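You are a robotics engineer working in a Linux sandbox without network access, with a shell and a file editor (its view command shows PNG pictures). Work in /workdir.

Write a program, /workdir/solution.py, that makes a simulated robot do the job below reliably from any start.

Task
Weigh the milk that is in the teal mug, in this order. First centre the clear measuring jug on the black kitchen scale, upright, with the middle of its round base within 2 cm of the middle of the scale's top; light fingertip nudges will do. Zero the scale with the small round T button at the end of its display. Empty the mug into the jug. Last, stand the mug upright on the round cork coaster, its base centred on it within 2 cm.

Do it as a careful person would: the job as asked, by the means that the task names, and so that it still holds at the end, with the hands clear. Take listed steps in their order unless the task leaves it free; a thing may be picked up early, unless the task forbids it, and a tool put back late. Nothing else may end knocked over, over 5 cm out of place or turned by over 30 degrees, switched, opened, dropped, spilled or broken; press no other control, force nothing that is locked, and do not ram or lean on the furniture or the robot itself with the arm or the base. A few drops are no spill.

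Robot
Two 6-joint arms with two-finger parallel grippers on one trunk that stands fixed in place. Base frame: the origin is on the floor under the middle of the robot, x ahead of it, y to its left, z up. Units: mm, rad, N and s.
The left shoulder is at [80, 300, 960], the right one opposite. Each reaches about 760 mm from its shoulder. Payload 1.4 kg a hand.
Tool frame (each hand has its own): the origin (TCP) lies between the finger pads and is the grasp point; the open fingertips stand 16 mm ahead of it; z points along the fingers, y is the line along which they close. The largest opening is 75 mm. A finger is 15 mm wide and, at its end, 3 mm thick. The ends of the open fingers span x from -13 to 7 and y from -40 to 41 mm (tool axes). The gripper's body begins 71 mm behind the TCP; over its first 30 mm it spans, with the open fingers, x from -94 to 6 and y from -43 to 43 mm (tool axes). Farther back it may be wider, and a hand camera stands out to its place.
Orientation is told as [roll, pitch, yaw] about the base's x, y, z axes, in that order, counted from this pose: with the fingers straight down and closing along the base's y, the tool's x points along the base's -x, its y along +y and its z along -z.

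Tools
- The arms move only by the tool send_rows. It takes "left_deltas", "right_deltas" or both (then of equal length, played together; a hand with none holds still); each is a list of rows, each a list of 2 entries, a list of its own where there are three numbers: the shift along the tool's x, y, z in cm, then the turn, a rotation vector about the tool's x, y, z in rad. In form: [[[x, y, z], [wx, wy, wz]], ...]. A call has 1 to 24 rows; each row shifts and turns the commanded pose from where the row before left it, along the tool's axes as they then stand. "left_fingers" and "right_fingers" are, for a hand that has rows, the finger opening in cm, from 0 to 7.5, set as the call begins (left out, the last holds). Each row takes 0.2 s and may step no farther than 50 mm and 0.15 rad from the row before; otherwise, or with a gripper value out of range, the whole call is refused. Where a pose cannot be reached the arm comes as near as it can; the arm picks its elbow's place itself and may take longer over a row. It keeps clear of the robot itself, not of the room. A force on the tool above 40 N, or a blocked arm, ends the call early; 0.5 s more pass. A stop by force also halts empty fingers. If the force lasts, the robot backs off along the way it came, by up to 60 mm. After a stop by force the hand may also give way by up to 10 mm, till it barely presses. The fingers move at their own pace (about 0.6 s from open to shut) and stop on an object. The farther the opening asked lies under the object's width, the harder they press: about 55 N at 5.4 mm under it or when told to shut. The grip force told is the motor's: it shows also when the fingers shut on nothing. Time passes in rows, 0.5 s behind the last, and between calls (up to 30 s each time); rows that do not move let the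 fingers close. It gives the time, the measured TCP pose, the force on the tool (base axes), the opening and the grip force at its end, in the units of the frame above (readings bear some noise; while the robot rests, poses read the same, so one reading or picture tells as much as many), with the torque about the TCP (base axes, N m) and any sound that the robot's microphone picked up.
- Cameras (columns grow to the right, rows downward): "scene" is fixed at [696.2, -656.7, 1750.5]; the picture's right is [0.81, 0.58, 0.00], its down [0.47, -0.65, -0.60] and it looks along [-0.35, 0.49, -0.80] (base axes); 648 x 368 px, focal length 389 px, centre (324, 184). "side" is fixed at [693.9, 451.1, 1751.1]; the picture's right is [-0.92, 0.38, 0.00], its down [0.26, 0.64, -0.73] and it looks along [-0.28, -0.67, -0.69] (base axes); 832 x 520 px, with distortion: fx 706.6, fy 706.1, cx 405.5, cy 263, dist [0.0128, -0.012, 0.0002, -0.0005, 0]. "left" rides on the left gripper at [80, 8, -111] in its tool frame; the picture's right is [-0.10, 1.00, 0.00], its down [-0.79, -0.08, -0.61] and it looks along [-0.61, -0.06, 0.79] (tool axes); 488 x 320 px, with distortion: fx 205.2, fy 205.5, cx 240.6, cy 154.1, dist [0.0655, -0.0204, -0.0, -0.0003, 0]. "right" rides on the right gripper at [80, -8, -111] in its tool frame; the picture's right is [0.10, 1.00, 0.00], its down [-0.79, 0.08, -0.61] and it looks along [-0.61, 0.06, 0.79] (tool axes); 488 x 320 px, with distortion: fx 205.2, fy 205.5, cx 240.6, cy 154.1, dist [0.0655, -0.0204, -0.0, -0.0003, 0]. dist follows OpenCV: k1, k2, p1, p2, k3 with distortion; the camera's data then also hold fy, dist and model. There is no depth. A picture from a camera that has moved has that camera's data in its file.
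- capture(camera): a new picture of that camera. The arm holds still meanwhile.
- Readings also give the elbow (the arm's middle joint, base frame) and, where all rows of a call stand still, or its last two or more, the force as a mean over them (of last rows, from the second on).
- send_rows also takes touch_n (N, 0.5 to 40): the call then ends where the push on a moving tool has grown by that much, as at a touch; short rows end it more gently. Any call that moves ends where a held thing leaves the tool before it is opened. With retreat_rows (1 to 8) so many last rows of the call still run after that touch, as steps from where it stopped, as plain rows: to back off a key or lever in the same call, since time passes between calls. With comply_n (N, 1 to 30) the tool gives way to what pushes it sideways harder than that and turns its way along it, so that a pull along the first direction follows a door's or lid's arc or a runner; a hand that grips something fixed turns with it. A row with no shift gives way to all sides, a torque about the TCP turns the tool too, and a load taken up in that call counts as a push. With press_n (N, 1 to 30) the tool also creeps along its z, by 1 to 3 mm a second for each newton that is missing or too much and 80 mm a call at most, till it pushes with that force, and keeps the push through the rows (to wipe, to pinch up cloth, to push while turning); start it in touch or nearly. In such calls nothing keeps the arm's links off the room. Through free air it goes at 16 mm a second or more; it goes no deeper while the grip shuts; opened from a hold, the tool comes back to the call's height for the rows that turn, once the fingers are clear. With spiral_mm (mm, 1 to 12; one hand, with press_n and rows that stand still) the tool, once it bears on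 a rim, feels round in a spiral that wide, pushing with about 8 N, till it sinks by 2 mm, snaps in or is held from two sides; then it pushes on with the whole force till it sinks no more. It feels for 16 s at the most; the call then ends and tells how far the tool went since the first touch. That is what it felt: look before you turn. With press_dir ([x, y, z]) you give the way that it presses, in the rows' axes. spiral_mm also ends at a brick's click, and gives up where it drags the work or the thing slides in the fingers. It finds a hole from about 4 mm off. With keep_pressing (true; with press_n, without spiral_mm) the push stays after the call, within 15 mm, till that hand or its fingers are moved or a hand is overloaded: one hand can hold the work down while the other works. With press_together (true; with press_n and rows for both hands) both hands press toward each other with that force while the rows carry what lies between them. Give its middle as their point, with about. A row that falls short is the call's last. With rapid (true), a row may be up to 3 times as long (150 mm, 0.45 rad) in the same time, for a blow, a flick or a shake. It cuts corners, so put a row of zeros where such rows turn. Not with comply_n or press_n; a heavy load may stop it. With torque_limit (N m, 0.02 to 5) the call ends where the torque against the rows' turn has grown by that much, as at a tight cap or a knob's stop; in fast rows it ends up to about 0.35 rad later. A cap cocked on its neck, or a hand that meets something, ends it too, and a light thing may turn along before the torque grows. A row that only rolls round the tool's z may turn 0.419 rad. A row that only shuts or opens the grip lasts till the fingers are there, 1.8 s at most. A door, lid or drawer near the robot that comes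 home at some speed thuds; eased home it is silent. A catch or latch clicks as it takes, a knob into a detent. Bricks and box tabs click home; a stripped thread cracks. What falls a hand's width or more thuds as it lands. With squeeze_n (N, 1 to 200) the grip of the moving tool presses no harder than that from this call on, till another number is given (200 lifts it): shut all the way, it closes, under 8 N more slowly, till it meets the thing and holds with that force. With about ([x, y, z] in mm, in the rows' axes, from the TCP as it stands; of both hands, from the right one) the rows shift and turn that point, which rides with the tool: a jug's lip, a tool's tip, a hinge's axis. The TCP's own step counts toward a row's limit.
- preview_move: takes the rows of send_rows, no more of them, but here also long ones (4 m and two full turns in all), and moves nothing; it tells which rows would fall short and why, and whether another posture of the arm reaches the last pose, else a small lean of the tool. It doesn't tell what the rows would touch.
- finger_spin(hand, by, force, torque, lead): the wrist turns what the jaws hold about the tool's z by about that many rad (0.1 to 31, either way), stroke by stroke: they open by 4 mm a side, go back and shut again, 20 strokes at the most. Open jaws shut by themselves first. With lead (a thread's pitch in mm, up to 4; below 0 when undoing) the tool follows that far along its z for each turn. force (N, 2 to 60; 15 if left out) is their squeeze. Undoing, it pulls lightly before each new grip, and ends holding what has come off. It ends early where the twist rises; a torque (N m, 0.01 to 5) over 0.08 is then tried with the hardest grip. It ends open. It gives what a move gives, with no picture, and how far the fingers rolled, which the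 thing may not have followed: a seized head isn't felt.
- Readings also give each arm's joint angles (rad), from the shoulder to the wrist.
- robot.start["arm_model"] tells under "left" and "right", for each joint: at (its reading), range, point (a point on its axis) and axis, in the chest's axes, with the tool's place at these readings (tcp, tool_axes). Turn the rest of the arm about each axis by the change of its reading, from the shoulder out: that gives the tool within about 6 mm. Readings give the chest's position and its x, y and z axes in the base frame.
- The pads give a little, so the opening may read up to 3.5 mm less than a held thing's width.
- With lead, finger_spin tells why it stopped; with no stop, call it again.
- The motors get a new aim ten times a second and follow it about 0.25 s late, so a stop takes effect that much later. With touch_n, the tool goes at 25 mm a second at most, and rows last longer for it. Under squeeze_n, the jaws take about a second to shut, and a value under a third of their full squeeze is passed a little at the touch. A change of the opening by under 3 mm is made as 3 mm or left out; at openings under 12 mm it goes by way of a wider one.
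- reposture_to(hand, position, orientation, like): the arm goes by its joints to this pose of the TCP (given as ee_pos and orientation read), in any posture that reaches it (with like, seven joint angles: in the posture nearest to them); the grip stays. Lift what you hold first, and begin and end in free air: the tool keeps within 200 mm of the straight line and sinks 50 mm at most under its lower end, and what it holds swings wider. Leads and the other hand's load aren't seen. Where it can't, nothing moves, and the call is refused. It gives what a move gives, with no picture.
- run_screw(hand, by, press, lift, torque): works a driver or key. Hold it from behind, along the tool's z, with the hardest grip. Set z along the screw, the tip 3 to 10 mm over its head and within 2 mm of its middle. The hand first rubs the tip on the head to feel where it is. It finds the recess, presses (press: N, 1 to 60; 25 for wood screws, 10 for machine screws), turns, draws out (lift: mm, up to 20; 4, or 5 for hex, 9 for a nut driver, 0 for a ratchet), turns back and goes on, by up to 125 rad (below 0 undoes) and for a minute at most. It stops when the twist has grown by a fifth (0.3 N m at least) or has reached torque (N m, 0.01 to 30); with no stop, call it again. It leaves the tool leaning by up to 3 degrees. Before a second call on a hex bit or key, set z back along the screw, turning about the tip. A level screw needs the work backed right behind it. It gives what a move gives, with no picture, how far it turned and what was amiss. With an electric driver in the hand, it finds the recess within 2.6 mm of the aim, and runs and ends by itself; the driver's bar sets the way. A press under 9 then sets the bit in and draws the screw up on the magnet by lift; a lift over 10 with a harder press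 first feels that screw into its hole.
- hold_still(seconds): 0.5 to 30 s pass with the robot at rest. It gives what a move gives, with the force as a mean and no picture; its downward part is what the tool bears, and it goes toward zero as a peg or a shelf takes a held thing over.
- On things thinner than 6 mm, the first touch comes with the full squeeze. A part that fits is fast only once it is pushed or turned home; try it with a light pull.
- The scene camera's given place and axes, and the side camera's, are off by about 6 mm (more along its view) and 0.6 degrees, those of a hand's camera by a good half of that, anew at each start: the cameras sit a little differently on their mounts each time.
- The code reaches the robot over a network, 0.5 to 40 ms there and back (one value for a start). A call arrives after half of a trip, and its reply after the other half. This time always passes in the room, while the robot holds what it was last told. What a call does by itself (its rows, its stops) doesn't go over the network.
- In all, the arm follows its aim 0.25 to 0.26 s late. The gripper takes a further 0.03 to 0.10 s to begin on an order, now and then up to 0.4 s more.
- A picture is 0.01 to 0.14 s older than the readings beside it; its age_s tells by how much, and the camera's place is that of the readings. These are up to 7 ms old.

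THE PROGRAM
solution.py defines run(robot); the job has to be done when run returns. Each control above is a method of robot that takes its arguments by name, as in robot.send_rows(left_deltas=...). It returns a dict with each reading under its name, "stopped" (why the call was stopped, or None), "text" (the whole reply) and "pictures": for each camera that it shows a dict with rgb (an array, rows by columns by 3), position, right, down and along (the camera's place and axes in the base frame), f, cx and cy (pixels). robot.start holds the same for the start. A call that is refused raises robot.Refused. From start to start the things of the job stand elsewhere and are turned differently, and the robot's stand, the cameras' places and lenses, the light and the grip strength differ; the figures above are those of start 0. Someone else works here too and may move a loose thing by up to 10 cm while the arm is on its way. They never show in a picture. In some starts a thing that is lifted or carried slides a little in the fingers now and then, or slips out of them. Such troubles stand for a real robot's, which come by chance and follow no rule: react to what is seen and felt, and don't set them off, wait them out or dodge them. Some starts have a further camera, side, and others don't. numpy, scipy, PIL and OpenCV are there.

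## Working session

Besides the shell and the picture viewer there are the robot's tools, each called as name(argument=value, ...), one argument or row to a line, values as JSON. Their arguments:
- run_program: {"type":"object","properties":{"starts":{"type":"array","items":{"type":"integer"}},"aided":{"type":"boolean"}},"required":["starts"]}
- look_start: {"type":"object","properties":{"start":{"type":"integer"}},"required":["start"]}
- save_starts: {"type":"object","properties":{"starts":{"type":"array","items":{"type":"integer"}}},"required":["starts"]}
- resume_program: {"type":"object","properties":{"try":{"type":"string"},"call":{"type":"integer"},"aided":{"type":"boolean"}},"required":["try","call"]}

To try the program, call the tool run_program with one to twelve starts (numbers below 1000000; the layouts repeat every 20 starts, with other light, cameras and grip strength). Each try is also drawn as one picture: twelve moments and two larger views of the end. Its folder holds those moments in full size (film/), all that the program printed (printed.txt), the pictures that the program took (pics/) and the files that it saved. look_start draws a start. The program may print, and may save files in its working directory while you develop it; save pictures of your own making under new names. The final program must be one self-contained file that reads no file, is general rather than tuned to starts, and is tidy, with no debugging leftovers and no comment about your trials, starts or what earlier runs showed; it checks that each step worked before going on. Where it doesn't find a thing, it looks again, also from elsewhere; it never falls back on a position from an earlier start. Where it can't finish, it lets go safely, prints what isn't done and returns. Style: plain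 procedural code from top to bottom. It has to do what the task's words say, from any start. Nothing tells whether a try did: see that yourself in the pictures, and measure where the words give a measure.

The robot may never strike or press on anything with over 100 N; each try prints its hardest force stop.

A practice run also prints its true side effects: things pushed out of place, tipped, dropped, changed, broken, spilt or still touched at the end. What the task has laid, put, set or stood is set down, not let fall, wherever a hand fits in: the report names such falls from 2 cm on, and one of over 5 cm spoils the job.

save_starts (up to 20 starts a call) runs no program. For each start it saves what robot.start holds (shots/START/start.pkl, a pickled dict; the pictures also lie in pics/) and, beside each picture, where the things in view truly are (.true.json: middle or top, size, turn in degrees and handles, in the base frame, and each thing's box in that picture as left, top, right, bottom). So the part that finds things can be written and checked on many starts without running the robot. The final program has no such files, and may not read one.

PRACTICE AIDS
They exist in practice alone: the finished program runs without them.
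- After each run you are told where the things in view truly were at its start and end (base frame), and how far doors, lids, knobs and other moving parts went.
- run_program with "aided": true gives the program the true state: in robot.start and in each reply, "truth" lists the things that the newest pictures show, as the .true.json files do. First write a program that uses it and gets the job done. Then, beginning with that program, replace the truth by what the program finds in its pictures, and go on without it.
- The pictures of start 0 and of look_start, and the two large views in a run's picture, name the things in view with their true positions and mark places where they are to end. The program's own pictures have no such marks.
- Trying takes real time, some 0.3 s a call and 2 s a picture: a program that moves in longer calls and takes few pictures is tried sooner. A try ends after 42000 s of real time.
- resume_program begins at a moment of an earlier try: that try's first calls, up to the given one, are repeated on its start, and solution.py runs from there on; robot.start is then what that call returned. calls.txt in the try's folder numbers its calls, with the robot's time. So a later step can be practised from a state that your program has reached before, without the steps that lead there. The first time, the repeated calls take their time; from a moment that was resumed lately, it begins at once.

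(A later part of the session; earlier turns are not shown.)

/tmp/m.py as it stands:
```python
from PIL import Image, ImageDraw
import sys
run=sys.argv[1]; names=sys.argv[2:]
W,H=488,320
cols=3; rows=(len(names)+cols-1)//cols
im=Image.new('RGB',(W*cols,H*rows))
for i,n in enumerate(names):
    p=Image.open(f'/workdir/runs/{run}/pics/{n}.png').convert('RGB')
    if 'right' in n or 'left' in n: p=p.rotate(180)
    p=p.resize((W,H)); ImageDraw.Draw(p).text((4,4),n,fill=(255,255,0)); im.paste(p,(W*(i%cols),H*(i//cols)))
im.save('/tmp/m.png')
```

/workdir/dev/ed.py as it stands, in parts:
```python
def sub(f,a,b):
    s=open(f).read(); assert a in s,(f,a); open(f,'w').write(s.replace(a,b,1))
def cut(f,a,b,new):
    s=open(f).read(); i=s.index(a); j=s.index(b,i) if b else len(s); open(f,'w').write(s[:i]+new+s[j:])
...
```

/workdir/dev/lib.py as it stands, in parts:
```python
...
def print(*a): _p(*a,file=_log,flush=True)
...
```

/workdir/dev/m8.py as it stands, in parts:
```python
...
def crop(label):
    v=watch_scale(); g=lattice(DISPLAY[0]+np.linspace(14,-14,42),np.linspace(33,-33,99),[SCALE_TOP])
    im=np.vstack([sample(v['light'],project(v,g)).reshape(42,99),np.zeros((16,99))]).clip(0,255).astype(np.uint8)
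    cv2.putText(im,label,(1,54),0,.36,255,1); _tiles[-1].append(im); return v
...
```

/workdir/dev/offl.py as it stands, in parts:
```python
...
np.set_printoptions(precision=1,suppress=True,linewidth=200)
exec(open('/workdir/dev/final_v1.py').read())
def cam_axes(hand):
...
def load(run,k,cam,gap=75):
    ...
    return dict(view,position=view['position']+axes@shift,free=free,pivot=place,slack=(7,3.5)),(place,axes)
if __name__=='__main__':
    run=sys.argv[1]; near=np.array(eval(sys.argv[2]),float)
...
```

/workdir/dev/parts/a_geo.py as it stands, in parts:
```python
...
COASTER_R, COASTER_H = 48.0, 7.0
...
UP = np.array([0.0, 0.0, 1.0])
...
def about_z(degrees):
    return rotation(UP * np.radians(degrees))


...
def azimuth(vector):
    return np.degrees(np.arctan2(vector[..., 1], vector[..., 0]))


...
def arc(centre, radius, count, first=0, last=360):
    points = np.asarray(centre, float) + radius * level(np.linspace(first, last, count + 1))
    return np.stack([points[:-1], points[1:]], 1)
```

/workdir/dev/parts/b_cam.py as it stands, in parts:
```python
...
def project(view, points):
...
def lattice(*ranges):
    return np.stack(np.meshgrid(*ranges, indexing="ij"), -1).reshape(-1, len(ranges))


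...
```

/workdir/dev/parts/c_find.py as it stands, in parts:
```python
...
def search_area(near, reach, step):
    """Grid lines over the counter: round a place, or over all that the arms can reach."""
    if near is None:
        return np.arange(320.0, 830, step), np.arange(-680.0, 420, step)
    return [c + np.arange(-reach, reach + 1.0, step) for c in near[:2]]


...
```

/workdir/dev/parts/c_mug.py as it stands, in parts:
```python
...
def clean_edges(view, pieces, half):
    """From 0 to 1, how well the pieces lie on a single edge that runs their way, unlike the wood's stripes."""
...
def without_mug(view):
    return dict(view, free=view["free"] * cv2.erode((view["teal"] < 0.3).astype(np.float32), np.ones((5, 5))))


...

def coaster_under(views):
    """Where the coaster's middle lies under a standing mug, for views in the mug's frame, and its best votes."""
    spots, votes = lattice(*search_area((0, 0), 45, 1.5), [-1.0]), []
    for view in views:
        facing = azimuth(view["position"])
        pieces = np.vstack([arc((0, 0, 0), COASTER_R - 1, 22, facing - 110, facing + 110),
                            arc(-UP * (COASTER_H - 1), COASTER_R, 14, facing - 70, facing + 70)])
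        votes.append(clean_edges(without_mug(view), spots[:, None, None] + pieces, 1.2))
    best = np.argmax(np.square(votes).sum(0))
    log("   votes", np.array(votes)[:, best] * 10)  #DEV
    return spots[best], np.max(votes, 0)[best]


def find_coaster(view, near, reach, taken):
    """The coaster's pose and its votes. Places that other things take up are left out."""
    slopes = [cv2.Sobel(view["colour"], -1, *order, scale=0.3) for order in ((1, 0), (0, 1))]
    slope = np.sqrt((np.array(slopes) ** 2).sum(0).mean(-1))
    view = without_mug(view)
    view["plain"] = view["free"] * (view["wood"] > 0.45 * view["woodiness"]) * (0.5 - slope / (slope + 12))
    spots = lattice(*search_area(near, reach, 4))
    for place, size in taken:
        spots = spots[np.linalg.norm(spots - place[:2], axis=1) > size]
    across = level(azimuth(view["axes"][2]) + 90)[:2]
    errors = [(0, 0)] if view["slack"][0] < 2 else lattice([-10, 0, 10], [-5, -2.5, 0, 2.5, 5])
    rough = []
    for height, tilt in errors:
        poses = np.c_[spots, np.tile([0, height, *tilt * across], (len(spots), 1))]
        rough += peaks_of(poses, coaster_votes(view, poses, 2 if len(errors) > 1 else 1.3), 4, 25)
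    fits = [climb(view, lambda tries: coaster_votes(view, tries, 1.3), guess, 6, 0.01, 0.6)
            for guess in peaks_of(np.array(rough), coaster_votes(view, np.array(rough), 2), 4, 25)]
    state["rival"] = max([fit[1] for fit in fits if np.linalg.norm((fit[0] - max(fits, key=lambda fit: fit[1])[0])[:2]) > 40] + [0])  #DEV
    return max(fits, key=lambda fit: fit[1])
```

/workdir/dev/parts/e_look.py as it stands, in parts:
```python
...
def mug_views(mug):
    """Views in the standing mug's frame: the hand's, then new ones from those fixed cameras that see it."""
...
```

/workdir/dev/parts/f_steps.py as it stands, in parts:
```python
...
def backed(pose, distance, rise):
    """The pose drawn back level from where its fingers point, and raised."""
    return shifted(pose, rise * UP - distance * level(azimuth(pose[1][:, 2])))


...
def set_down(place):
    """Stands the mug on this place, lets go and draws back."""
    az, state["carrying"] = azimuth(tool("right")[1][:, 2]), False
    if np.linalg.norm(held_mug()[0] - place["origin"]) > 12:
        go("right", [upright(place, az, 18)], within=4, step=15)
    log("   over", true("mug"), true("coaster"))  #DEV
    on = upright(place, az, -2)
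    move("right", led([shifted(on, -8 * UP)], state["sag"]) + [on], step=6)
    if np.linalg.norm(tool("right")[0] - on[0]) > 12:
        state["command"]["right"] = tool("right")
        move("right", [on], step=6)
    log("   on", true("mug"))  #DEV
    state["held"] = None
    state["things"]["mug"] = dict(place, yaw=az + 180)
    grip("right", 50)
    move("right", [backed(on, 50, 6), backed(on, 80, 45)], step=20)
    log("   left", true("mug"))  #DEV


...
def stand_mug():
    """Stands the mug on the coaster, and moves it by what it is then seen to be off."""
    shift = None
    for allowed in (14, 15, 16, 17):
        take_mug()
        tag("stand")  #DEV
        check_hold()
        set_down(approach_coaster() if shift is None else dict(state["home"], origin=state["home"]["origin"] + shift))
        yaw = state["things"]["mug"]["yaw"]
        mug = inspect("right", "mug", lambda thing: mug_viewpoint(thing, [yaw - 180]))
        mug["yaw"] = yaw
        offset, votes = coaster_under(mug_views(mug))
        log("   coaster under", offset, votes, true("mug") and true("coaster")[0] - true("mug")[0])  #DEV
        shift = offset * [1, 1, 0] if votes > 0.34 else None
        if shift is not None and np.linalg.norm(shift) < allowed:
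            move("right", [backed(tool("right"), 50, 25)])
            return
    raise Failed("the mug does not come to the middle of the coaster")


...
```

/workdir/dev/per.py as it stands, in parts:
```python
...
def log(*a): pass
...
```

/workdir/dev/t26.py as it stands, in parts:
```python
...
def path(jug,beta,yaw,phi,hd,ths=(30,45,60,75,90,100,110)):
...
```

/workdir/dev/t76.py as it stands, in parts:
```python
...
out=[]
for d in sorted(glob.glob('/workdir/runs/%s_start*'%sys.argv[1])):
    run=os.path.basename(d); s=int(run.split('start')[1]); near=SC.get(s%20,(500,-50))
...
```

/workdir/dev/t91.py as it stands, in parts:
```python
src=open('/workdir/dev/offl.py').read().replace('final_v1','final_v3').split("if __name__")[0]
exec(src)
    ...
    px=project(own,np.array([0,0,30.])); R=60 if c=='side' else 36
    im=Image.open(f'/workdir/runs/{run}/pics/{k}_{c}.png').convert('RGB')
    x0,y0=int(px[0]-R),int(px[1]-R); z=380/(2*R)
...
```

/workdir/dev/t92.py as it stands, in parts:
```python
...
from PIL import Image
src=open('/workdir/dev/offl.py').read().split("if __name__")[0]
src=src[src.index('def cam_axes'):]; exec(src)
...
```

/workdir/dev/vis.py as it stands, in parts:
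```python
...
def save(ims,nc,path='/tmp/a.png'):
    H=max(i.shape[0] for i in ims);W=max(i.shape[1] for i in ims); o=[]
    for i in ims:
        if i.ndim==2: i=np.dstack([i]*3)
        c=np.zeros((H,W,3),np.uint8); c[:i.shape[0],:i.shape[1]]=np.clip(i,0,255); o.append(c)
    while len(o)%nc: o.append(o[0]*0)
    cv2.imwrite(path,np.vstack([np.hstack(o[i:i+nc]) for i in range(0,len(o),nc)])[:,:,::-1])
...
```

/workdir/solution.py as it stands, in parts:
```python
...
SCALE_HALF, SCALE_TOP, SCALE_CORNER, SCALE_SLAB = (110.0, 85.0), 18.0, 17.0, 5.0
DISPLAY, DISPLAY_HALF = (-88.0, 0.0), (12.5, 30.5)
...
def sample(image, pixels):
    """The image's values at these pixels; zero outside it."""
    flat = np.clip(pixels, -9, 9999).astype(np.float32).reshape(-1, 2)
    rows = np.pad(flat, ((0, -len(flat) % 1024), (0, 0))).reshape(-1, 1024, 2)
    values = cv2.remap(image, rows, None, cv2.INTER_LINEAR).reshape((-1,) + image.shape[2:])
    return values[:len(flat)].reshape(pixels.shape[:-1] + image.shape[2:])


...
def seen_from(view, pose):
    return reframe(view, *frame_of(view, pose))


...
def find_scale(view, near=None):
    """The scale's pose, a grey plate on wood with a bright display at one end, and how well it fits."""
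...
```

```bash
cd /workdir/dev; cat > /tmp/e.py <<'E'
from ed import *
cut(M,'def coaster_under(views):','def find_coaster(','''def coaster_under(views):
    """Where the coaster's middle lies under a standing mug, for views in the mug's frame, and its best votes.

    The first view, the hand's, decides. The others refine it, and help where the mug hides the coaster's near edge.
    """
    spots, votes = lattice(*search_area((0, 0), 45, 1.5), [-1.0]), []
    for view in views:
        facing = azimuth(view["position"])
        pieces = np.vstack([arc((0, 0, 0), COASTER_R - 1, 22, facing - 110, facing + 110),
                            arc(-UP * (COASTER_H - 1), COASTER_R, 14, facing - 70, facing + 70)])
        votes.append(clean_edges(without_mug(view), spots[:, None, None] + pieces, 1.2))
    likely = np.linalg.norm(spots - spots[np.argmax(votes[0])], axis=1) < 11
    if votes[0].max() < 0.43:
        farther, aside, _ = (spots @ about_z(azimuth(-views[0]["position"]))).T
        likely |= (np.abs(farther - 15) < 15) & (np.abs(aside) < 9)
    best = np.argmax(likely * np.square(votes).sum(0))
    log("   votes", np.array(votes)[:, best] * 10)  #DEV
    return spots[best], np.max(votes, 0)[best]


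''')
sub(F,'coaster_under(mug_views(mug))','coaster_under(list(mug_views(mug)))')
E
cat ed.py; PYTHONPATH=. python /tmp/e.py; sed -n '/^def coaster_under/,/^def find_coaster/p' parts/c_mug.py; cat > t95.py <<'E'
from per import *
D=pickle.load(open('/tmp/under.pkl','rb'))
for d in D:
    if len(d['views'])<2: continue
    R=[coaster_under([d['views'][i] for i in use]) for use in ([range(len(d['views']))]+([(0,1),(0,2)] if len(d['views'])>2 else []))]
    t=d['truth']
    bad=any((np.linalg.norm(o[:2]-t)>5) if t is not None else np.linalg.norm(o[:2])>11 for o,v in R)
    if bad or min(v for o,v in R)<0.36: print('%-18s'%d['name'],'T',t,*['%s %.2f |'%(o[:2],v) for o,v in R])
E
python t95.py
```

```text
def sub(f,a,b):
    s=open(f).read(); assert a in s,(f,a); open(f,'w').write(s.replace(a,b,1))
def cut(f,a,b,new):
    s=open(f).read(); i=s.index(a); j=s.index(b,i) if b else len(s); open(f,'w').write(s[:i]+new+s[j:])
A,B,C,J,M,D,E,F=['/workdir/dev/parts/'+n for n in('a_geo.py','b_cam.py','c_find.py','c_jug.py','c_mug.py','d_move.py','e_look.py','f_steps.py')]
def coaster_under(views):
    """Where the coaster's middle lies under a standing mug, for views in the mug's frame, and its best votes.

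    The first view, the hand's, decides. The others refine it, and help where the mug hides the coaster's near edge.
    """
    spots, votes = lattice(*search_area((0, 0), 45, 1.5), [-1.0]), []
    for view in views:
        facing = azimuth(view["position"])
        pieces = np.vstack([arc((0, 0, 0), COASTER_R - 1, 22, facing - 110, facing + 110),
                            arc(-UP * (COASTER_H - 1), COASTER_R, 14, facing - 70, facing + 70)])
        votes.append(clean_edges(without_mug(view), spots[:, None, None] + pieces, 1.2))
    likely = np.linalg.norm(spots - spots[np.argmax(votes[0])], axis=1) < 11
    if votes[0].max() < 0.43:
        farther, aside, _ = (spots @ about_z(azimuth(-views[0]["position"]))).T
        likely |= (np.abs(farther - 15) < 15) & (np.abs(aside) < 9)
    best = np.argmax(likely * np.square(votes).sum(0))
    log("   votes", np.array(votes)[:, best] * 10)  #DEV
    return spots[best], np.max(votes, 0)[best]


def find_coaster(view, near, reach, taken):
036_start105:60    T [-1.7  3.2] [-1.5  4.5] 0.35 | [-3.  3.] 0.51 | [-3.  3.] 0.51 |
036_start62:61     T [-0.8  1.9] [4.5 0. ] 0.45 |
037_start112:155   T None [-9.   7.5] 0.58 | [-9.   7.5] 0.58 | [-9.   7.5] 0.58 |
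037_start114:159   T None [13.5  3. ] 0.64 | [10.5  1.5] 0.40 | [13.5  3. ] 0.64 |
038_start120:149   T None [1.5 0. ] 0.64 | [12. -3.] 0.56 | [1.5 0. ] 0.64 |
038_start121:160   T None [-12.    4.5] 0.55 | [-12.    4.5] 0.55 | [-12.    4.5] 0.55 |
041_start106:56    T [-2.4 -1.6] [-1.5 -1.5] 0.44 | [-7.5 -1.5] 0.48 | [-1.5 -1.5] 0.44 |
043_start130:184   T None [18.   7.5] 0.24 |
043_start130:187   T None [-34.5  -4.5] 0.43 |
043_start139:182   T None [-22.5  24. ] 0.55 | [-22.5  24. ] 0.55 | [-22.5  24. ] 0.55 |
043_start139:186   T None [-22.5  24. ] 0.56 | [-22.5  24. ] 0.56 | [-22.5  24. ] 0.56 |
043_start139:190   T None [-27.   25.5] 0.58 | [-27.   25.5] 0.58 | [-27.   25.5] 0.58 |
043_start139:247   T None [-19.5  25.5] 0.57 | [-19.5  25.5] 0.57 | [-19.5  25.5] 0.57 |
```

View /workdir/runs/043_start137/film.png

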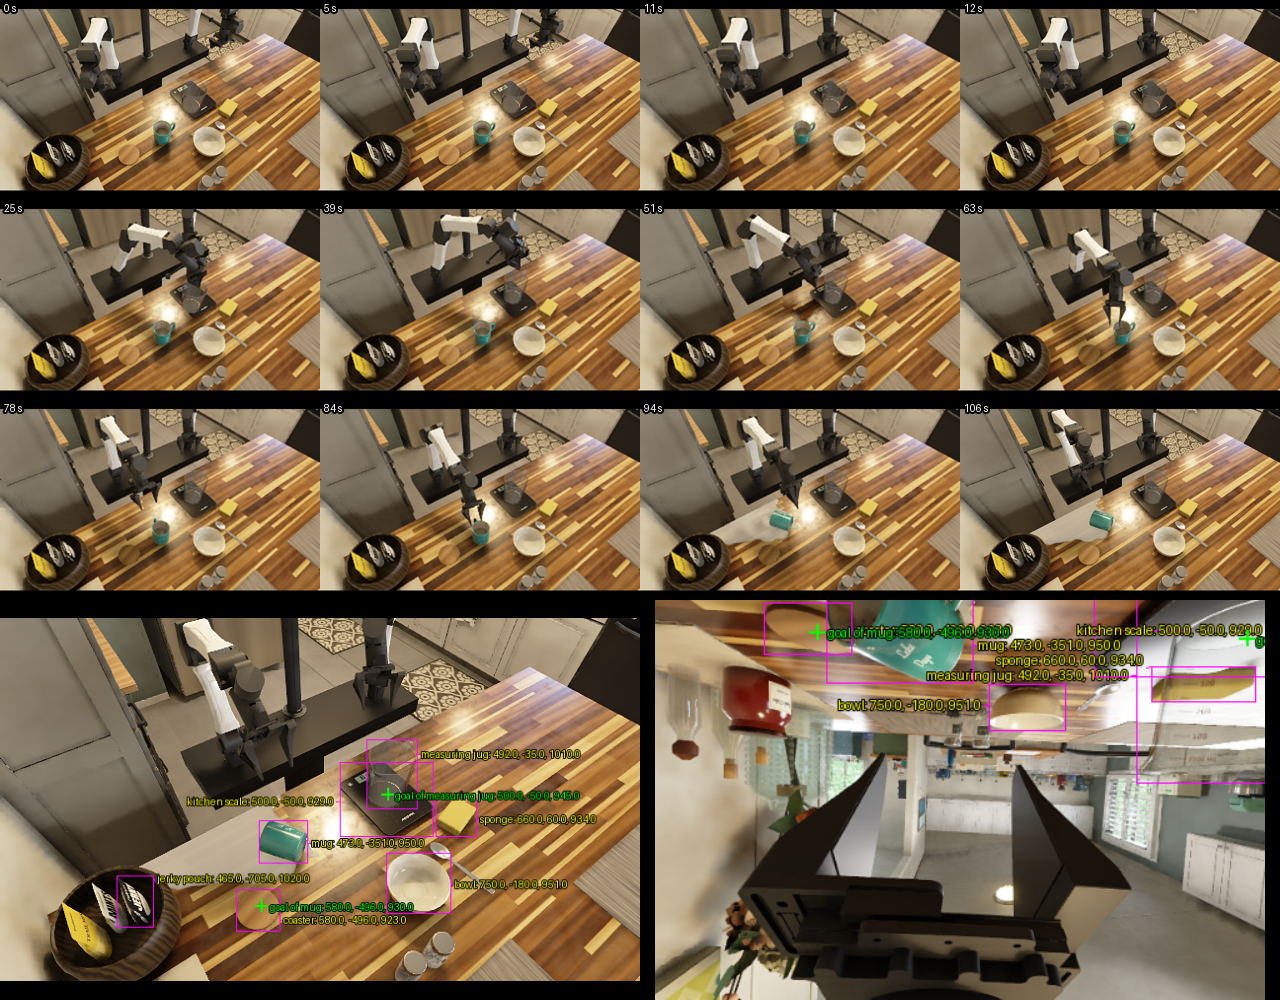

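```bash
cd /workdir; cat runs/043_start137/printed.txt; ls runs/043_start137/pics/*.png | xargs -n1 basename | tr '\n' ' '; tail -32 runs/043_start137/calls.txt | tr '\n' ';'; cat runs/043_start130/printed.txt
```

```text
Trying again: the right arm was stopped: stopped in row 2 (right hand): the held thing left the tool; the commanded pose is now the measured one.
Not done: empty the mug into the jug; stand the mug on the coaster; check that the jug is still centred (the mug has slipped out of the fingers and fallen over).
000_left.png 000_right.png 000_scene.png 000_side.png 001_side.png 002_scene.png 003_side.png 004_scene.png 005_side.png 006_scene.png 008_left.png 009_side.png 011_scene.png 013_right.png 014_left.png 018_left.png 024_left.png 028_left.png 035_left.png 036_right.png 037_left.png 045_left.png 046_left.png 049_right.png 051_right.png 066_right.png 067_side.png 069_right.png 070_side.png 078_right.png 080_right.png 082_right.png 085_right.png 087_right.png 088_left.png 090_right.png 098_left.png 101_right.png 58 79.7 s capture;59 80.0 s capture;60 80.8 s send_rows;61 81.5 s send_rows;62 82.9 s send_rows;63 83.6 s send_rows;64 84.9 s send_rows;65 85.9 s send_rows;66 85.9 s capture;67 86.8 s send_rows;68 86.9 s capture;69 87.6 s send_rows;70 87.7 s capture;71 88.6 s send_rows;72 88.6 s capture;73 89.5 s send_rows;74 89.5 s capture;75 89.6 s capture;76 92.3 s send_rows;77 92.3 s capture;78 93.5 s send_rows;79 94.4 s send_rows;80 95.8 s send_rows;81 96.9 s send_rows;82 97.7 s send_rows;83 98.8 s send_rows;84 98.9 s capture;85 102.2 s send_rows;86 102.2 s capture;87 103.5 s send_rows;88 104.6 s send_rows;89 105.7 s send_rows;Trying again: the mug has slipped in the fingers.
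```

```bash
cd /workdir; python /tmp/m.py 043_start137 069_right 078_right 080_right 082_right 085_right 087_right 088_left 090_right 101_right; for k in 078 080 082 085 087 090; do python -c "
import json;j=json.load(open('runs/043_start137/pics/${k}_right.json'));print('$k',j['position'],j['along'])"; done; sed -n 55,80p runs/043_start137/calls.txt | tr '\n' ';'
```

```text
078 [395.3, -296.7, 977.6] [0.9858, -0.1466, 0.0827]
080 [388.7, -296.5, 987.9] [0.989, -0.1425, 0.0416]
082 [384.5, -297.0, 993.0] [0.9903, -0.1378, 0.0215]
085 [389.6, -297.6, 1003.4] [0.9884, -0.1402, 0.058]
087 [392.9, -298.0, 1008.5] [0.9871, -0.142, 0.0747]
090 [395.4, -297.7, 1034.6] [0.9872, -0.1417, 0.0739]
55 78.3 s capture;56 78.5 s capture;57 79.7 s send_rows;58 79.7 s capture;59 80.0 s capture;60 80.8 s send_rows;61 81.5 s send_rows;62 82.9 s send_rows;63 83.6 s send_rows;64 84.9 s send_rows;65 85.9 s send_rows;66 85.9 s capture;67 86.8 s send_rows;68 86.9 s capture;69 87.6 s send_rows;70 87.7 s capture;71 88.6 s send_rows;72 88.6 s capture;73 89.5 s send_rows;74 89.5 s capture;75 89.6 s capture;76 92.3 s send_rows;77 92.3 s capture;78 93.5 s send_rows;79 94.4 s send_rows;80 95.8 s send_rows;
```

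View /tmp/m.png

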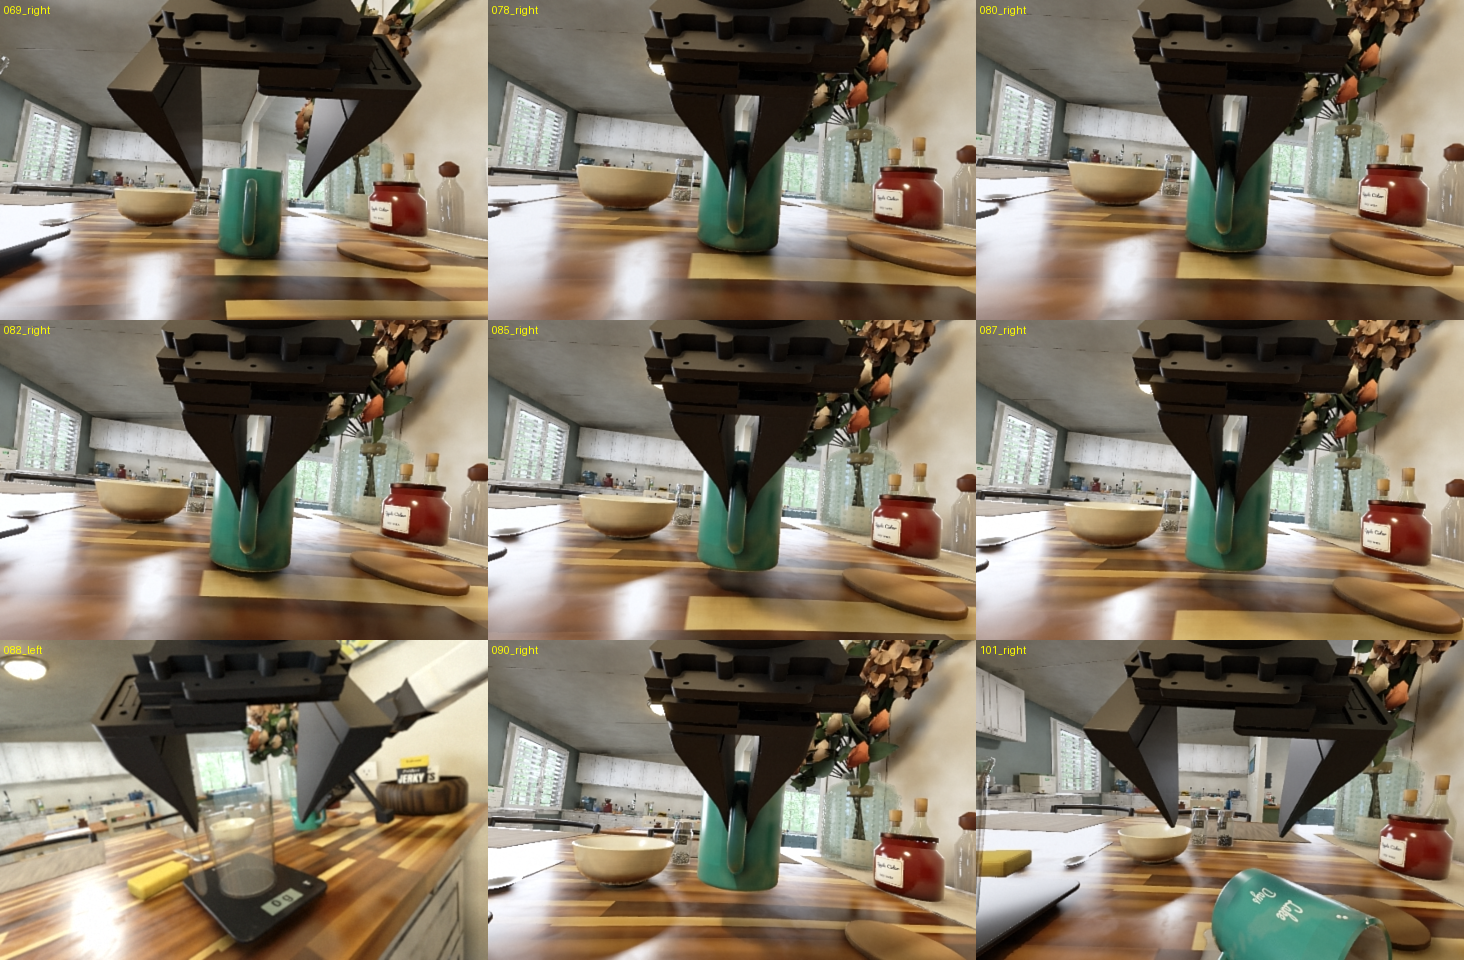

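View /workdir/runs/043_start130/film.png

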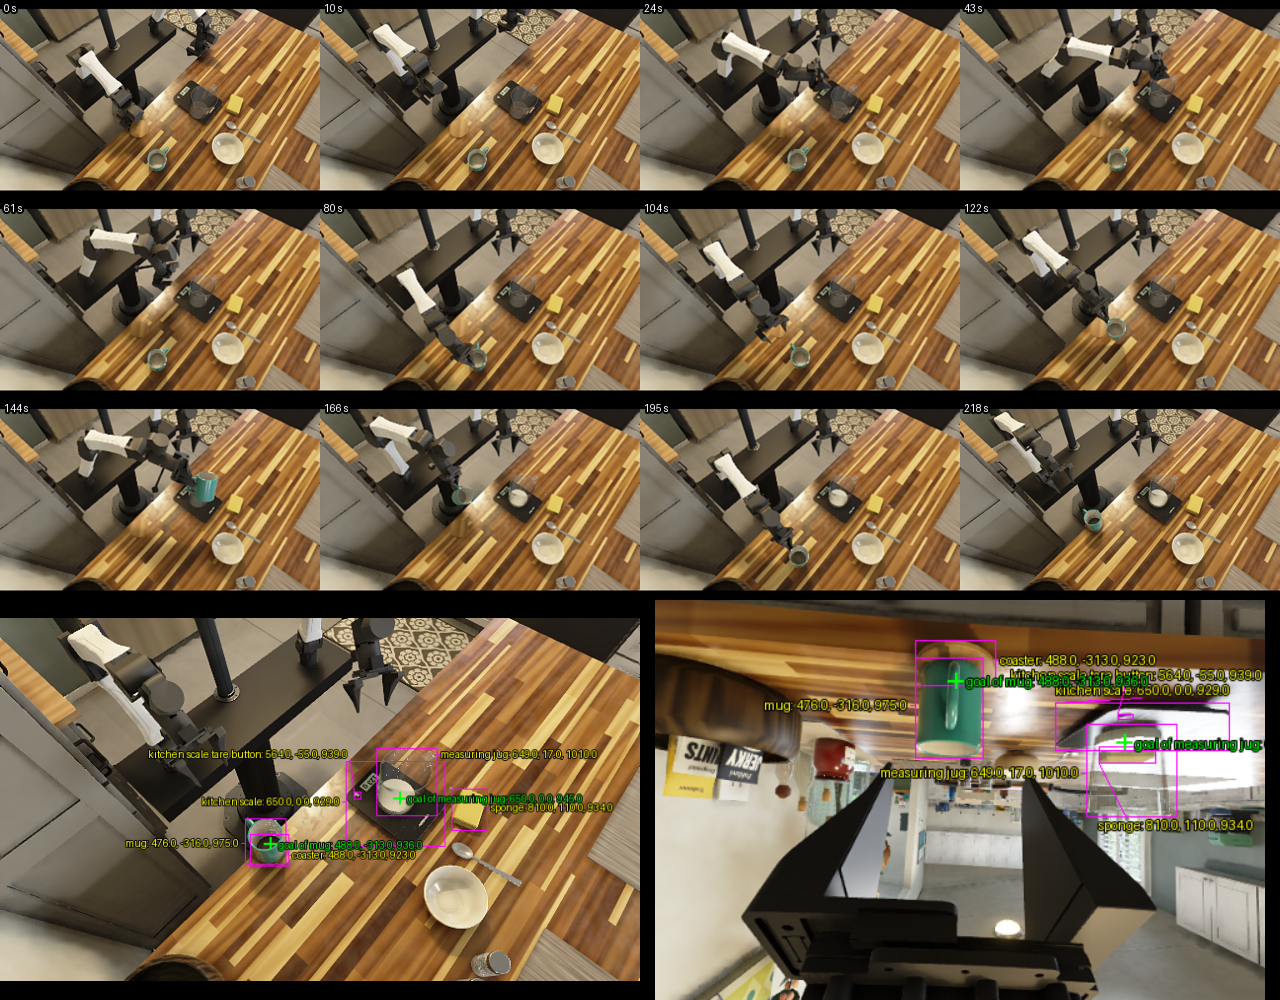

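```bash
cd /workdir; ls runs/043_start130/pics/*.png | xargs -n1 basename | sed 's/.png//' | tr '\n' ' '
```

```text
000_left 000_right 000_scene 000_side 003_side 004_scene 005_side 006_scene 007_side 008_scene 010_left 011_side 013_scene 015_right 016_left 022_left 027_left 032_left 039_left 040_right 042_left 050_left 051_left 054_right 057_right 074_right 075_right 094_right 095_side 097_right 098_side 106_right 108_right 110_right 112_right 115_right 117_right 118_left 120_right 123_right 125_right 127_right 129_right 131_right 133_right 136_right 140_right 141_right 142_left 143_side 144_scene 146_right 148_right 151_right 152_right 153_left 154_left 155_side 157_scene 163_left 164_right 168_right 171_right 173_right 184_right 185_side 187_right 188_side 195_right 197_right 199_right 202_right 204_right 205_right 207_right 209_right 211_right 213_right 217_right 225_right 226_side 227_scene 229_left 
```

```bash
cd /workdir/dev; cat > t96.py <<'E'
src=open('/workdir/dev/offl.py').read().replace('final_v1','final_v3').split("if __name__")[0]
exec(src)
run='043_start130'
tiles=[]
for k,c in (('011','side'),('095','side'),('098','side'),('143','side'),('155','side'),('185','side'),('188','side'),('226','side')):
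    w,_=load(run,k,c)
    px=project(w,np.array([560,-330,930.])); R=110
    im=Image.open(f'/workdir/runs/{run}/pics/{k}_{c}.png').convert('RGB')
    x0,y0=int(px[0]-R),int(px[1]-R); z=360/(2*R)
    t=np.array(im.crop((x0,y0,x0+2*R,y0+2*R)).resize((360,360),Image.BICUBIC))
    for q in project(w,arc(np.array([523,-317,927.]),COASTER_R,16)[:,0]): cv2.circle(t,tuple(((q-[x0,y0]+.5)*z).astype(int)),1,(0,255,255),-1)
    cv2.putText(t,k,(4,20),0,.6,(255,255,0),1)
    tiles.append(t)
Image.fromarray(np.vstack([np.hstack(tiles[:4]),np.hstack(tiles[4:])])).save('/tmp/m2.png')
for k in '164 168 171 173 184 187 195 197 199 202 204 205 207'.split(): print(k,load(run,k,'right',10)[1][0],json.load(open(f'/workdir/runs/{run}/pics/{k}_right.json'))['position'])
E
python t96.py; python /tmp/m.py 043_start130 097_right 106_right 110_right 164_right 168_right 171_right 173_right 184_right 187_right 195_right 199_right 207_right
```

```text
164 [ 554.4 -111.4 1167. ] [441.8, -183.7, 1136.1]
168 [ 415.8 -221.5 1067.5] [282.4, -218.2, 1100.0]
171 [ 434.9 -315.5 1036.7] [297.9, -315.7, 1045.2]
173 [ 434.9 -315.5 1036.7] [297.9, -315.7, 1045.2]
184 [ 576.6 -349.1 1052.9] [440.2, -343.6, 1067.8]
187 [ 573.8 -357.3  993.9] [437.0, -354.9, 983.0]
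195 [ 649.1 -361.2  980.5] [512.1, -360.0, 971.1]
197 [ 645.7 -361.   983.6] [508.5, -359.6, 977.6]
199 [ 641.2 -360.2  986.4] [503.9, -358.8, 983.3]
202 [ 647.7 -362.3 1006.1] [510.7, -360.6, 997.5]
204 [ 650.4 -361.6 1017.6] [513.6, -360.2, 1006.1]
205 [ 650.4 -361.9 1017.6] [513.6, -360.4, 1006.1]
207 [ 569.2 -307.1 1048.8] [431.9, -307.2, 1051.9]
```

View /tmp/m2.png

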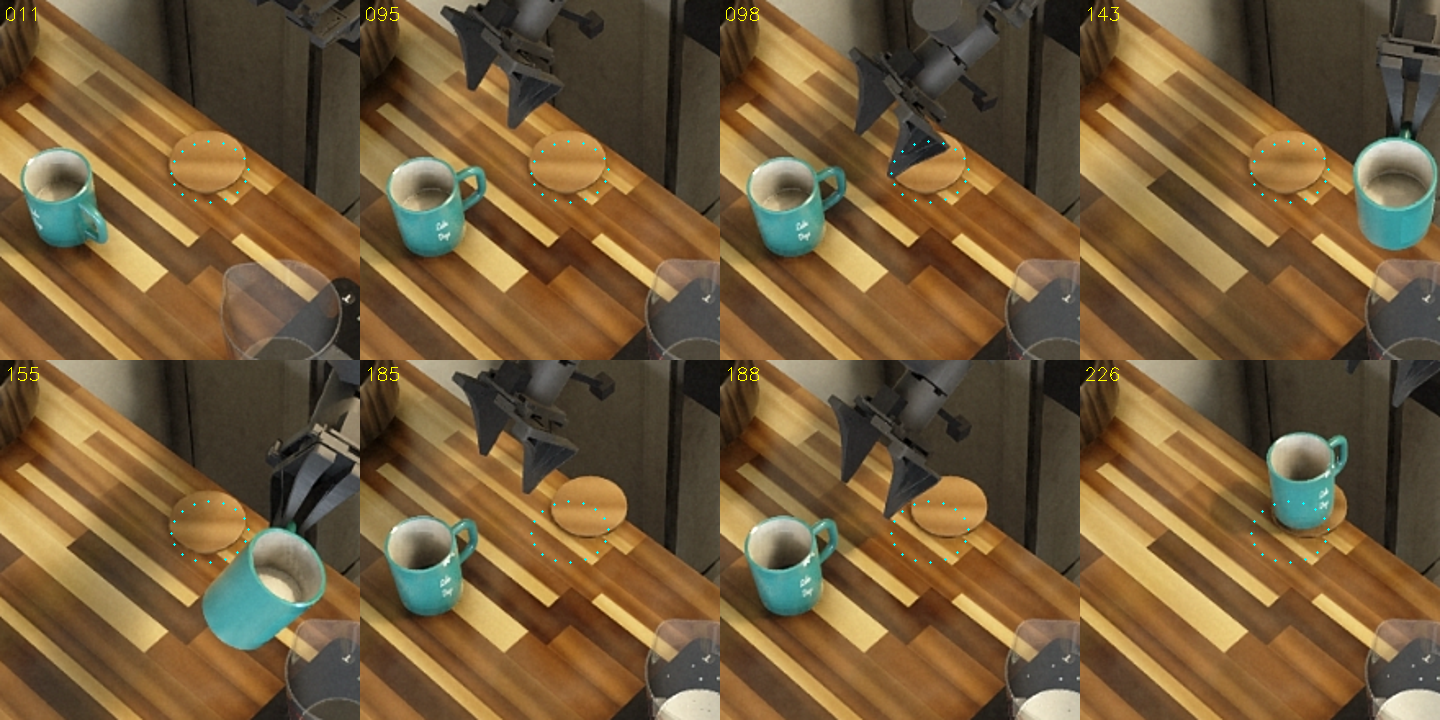

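View /tmp/m.png

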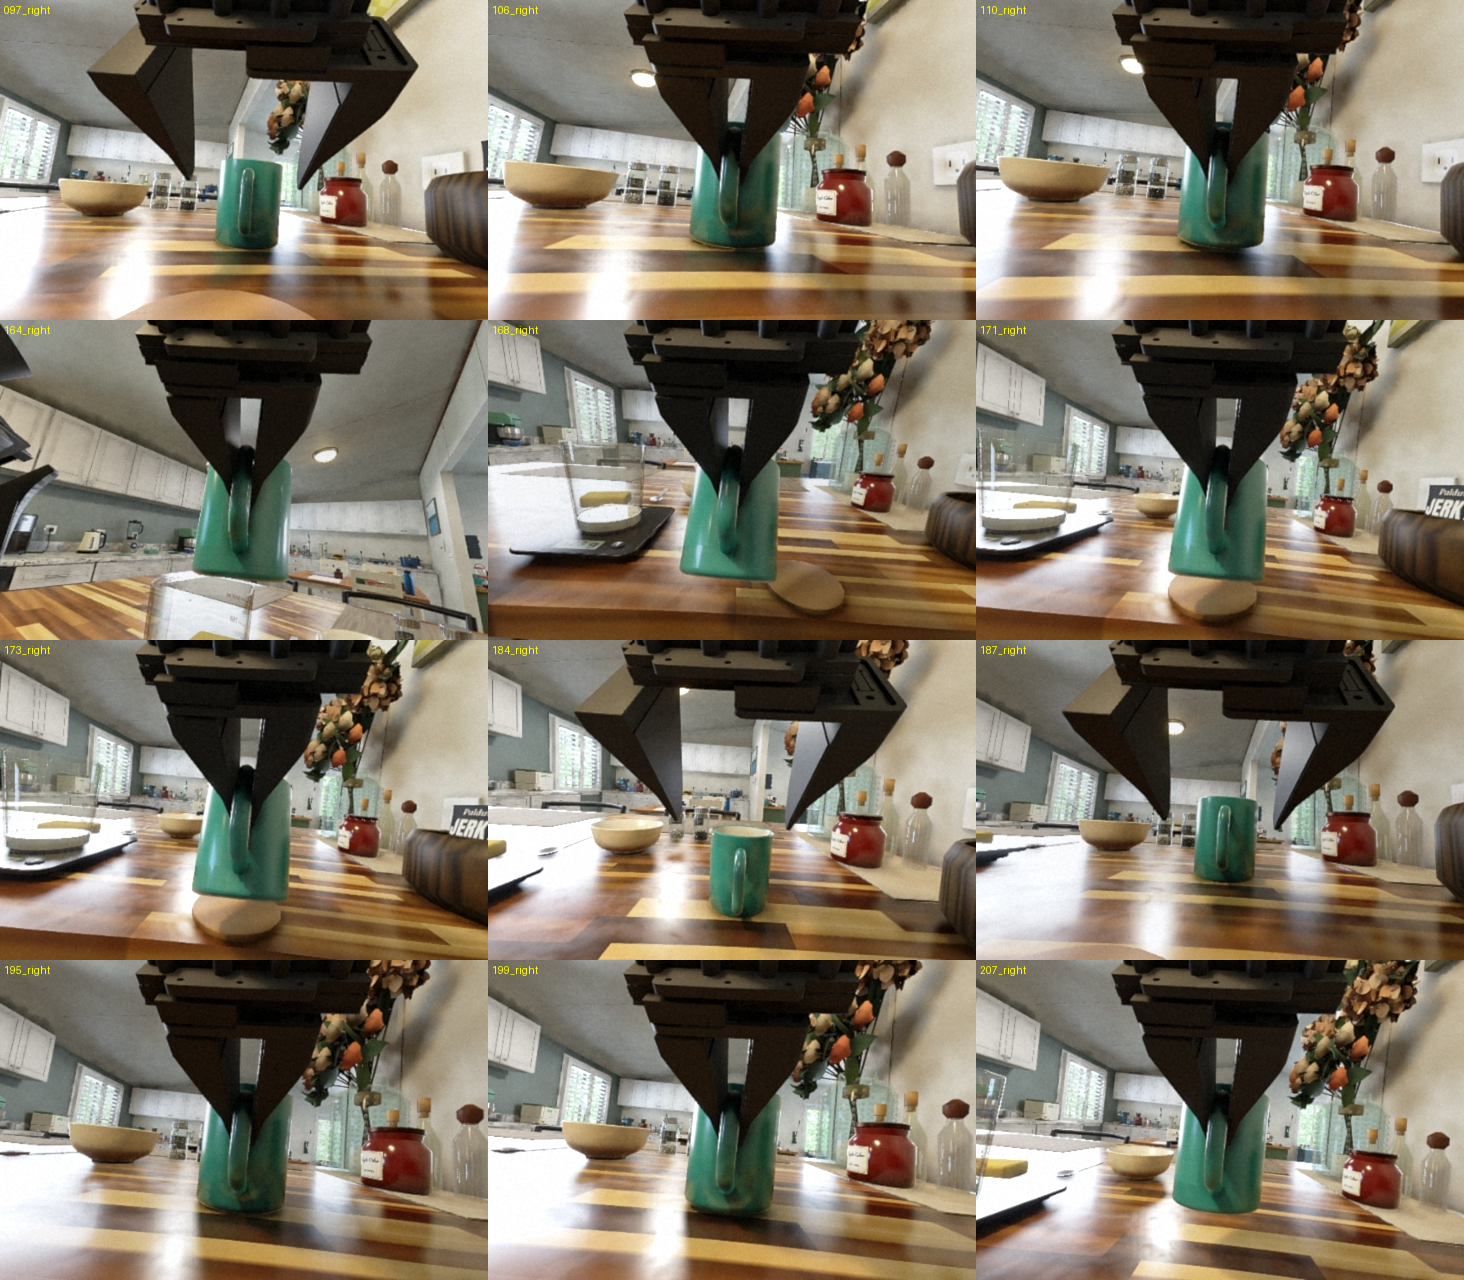

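```bash
cd /workdir/dev; cat > /tmp/e.py <<'E'
from ed import *
sub(F,'[backed(on, 50, 6), backed(on, 80, 45)]','[backed(on, 8, 16), backed(on, 50, 22), backed(on, 80, 45)]')
E
PYTHONPATH=. python /tmp/e.py; cat t75.py; cat chk2.py | head -30; cat build.py
```

```text
import sys
src=open('offl.py').read().split("if __name__")[0].replace('final_v1','final_v2'); exec(src)
import os
S={120:(500,-50),121:(500,-50),122:(500,-50),123:(550,-100),124:(500,-50),125:(500,-150),126:(650,0),127:(600,-50),128:(500,0),129:(500,-50)}
rows=[];ends=[]
for s,near in S.items():
    run='038_start%d'%s
    ks=sorted(os.path.basename(f)[:-9] for f in glob.glob('/workdir/runs/%s/pics/*_left.png'%run))
    ks=[k for k in ks if int(k)>0]; row=[]
    for k in ks:
        v,t=load(run,k,'left'); pose,sc=find_scale(v,np.array(near,float)); own=seen_from(v,pose)
        g=lattice(DISPLAY[0]+np.linspace(14,-14,42),np.linspace(33,-33,99),[SCALE_TOP])
        im=sample(np.array(Image.open('/workdir/runs/%s/pics/%s_left.png'%(run,k)).convert('RGB'),np.float32),project(own,g)).reshape(42,99,3)
        row.append(np.pad(im,((2,2),(2,2),(0,0))))
    row=row[:1]+row[1:][-13:]
    row+= [0*row[0]]*(14-len(row)); lab=np.zeros((46,46,3),np.float32); cv2.putText(lab,str(s),(2,30),0,.6,(255,255,0),1)
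    rows.append(np.hstack([lab]+row))
    e=Image.open(sorted(glob.glob('/workdir/runs/%s/film/*.png'%run))[-1]).convert('RGB'); ends.append(e)
Image.fromarray(np.vstack(rows).clip(0,255).astype(np.uint8)).save('/tmp/disp.png')
print(ends[0].size)
W=Image.new('RGB',(3*520,4*260))
for i,e in enumerate(ends):
    w,h=e.size; W.paste(e.crop((int(w*.2),int(h*.3),w,h)).resize((520,260)),(i%3*520,i//3*260))
W.save('/tmp/ends.png')
import numpy as np
R={120:((502,-35,99),(500,-50),(439,-442,161),(455,-448)),121:((496,-31,102),(500,-50),(472,-476,153),(478,-481)),
122:((495,-37,104),(500,-50),(455,-465,156),(478,-478)),123:((548,-85,99),(550,-100),(418,-537,153),(434,-539)),
124:((497,-34,96),(500,-50),(451,-453,161),(473,-458)),125:((497,-132,96),(500,-150),(362,-474,155),(379,-484)),
126:((657,17,76),(650,0),(492,-358,173),(509,-360)),127:((600,-34,103),(600,-50),(662,-449,169),(688,-449)),
128:((497,17,97),(500,0),(469,-399,169),(483,-403)),129:((497,-35,98),(500,-50),(496,-451,159),(511,-451))}
L=lambda a:np.array([np.cos(np.radians(a)),np.sin(np.radians(a))])
for s,(j,sc,m,c) in R.items():
    print(s,'jug %.1f'%np.linalg.norm(j[:2]-15*L(j[2])-sc),'mug %.1f'%np.linalg.norm(m[:2]-19.5*L(m[2])-c))
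import sys,glob,re
final=len(sys.argv)>1 and sys.argv[1]=='final'
main=sys.argv[1] if len(sys.argv)>1 and not final else None
s=''.join(open(f).read() for f in sorted(glob.glob('/workdir/dev/parts/[a-z]_*.py')))
if final: s=''.join(l for l in s.splitlines(True) if '#DEV' not in l)
else:
    s+='\n\n'+open('/workdir/dev/devlog.py').read()
    if main: s+='\n\n'+open(main).read()
open('/workdir/solution.py','w').write(s)
compile(s,'solution','exec'); print(len(s.splitlines()),'lines')
```

```bash
cd /workdir/dev; cat > disp.py <<'E'
"python disp.py RUN first last: display strips and end views of unaided tries"
import sys
src=open('offl.py').read().split("if __name__")[0].replace('final_v1','final_v3'); exec(src)
import os
NEAR=[(500,-50),(500,-50),(500,-50),(550,-100),(500,-50),(500,-150),(650,0),(600,-50),(500,0),(500,-50),(650,0),(500,-50),(500,-50),(500,-50),(500,-50),(500,-150),(500,0),(500,-50),(550,-50),(500,-50)]
rows=[];ends=[]
for d in sorted(glob.glob('/workdir/runs/%s_start*'%sys.argv[1])):
    run=os.path.basename(d); s=int(run.split('start')[1]); near=NEAR[s%20]
    ks=sorted(os.path.basename(f)[:-9] for f in glob.glob('/workdir/runs/%s/pics/*_left.png'%run))
    ks=[k for k in ks if int(k)>0]; ks=ks[:1]+ks[1:][-10:]; row=[]
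    for k in ks:
        v,t=load(run,k,'left'); pose,sc=find_scale(v,np.array(near,float)); own=seen_from(v,pose)
        g=lattice(DISPLAY[0]+np.linspace(14,-14,42),np.linspace(33,-33,99),[SCALE_TOP])
        im=sample(np.array(Image.open('/workdir/runs/%s/pics/%s_left.png'%(run,k)).convert('RGB'),np.float32),project(own,g)).reshape(42,99,3)
        row.append(np.pad(im,((2,2),(2,2),(0,0))))
    row+= [0*row[0]]*(11-len(row)); lab=np.zeros((46,46,3),np.float32); cv2.putText(lab,str(s),(2,30),0,.6,(255,255,0),1)
    rows.append(np.hstack([lab]+row))
    e=Image.open(sorted(glob.glob('/workdir/runs/%s/film/*.png'%run))[-1]).convert('RGB'); ends.append(e)
Image.fromarray(np.vstack(rows).clip(0,255).astype(np.uint8)).save('/tmp/disp.png')
W=Image.new('RGB',(4*390,3*195))
for i,e in enumerate(ends):
    w,h=e.size; W.paste(e.crop((int(w*.2),int(h*.3),w,h)).resize((390,195)),(i%4*390,i//4*195))
W.save('/tmp/ends.png')
E
timeout 560 python disp.py 043; python build.py final; cp ../solution.py final_v4.py; awk 'length>120' ../solution.py | wc -l; grep -c "DEV\|dev_\|log(" ../solution.py; diff final_v3.py final_v4.py
```

```text
1472 lines
0
1
525c525,528
<     """Where the coaster's middle lies under a standing mug, for views in the mug's frame, and its best votes."""
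---
>     """Where the coaster's middle lies under a standing mug, for views in the mug's frame, and its best votes.
> 
>     The first view, the hand's, decides. The others refine it, and help where the mug hides the coaster's near edge.
>     """
532c535,539
<     best = np.argmax(np.square(votes).sum(0))
---
>     likely = np.linalg.norm(spots - spots[np.argmax(votes[0])], axis=1) < 11
>     if votes[0].max() < 0.43:
>         farther, aside, _ = (spots @ about_z(azimuth(-views[0]["position"]))).T
>         likely |= (np.abs(farther - 15) < 15) & (np.abs(aside) < 9)
>     best = np.argmax(likely * np.square(votes).sum(0))
1333c1340
<     move("right", [backed(on, 50, 6), backed(on, 80, 45)], step=20)
---
>     move("right", [backed(on, 8, 16), backed(on, 50, 22), backed(on, 80, 45)], step=20)
1381c1388
<         offset, votes = coaster_under(mug_views(mug))
---
>         offset, votes = coaster_under(list(mug_views(mug)))
```

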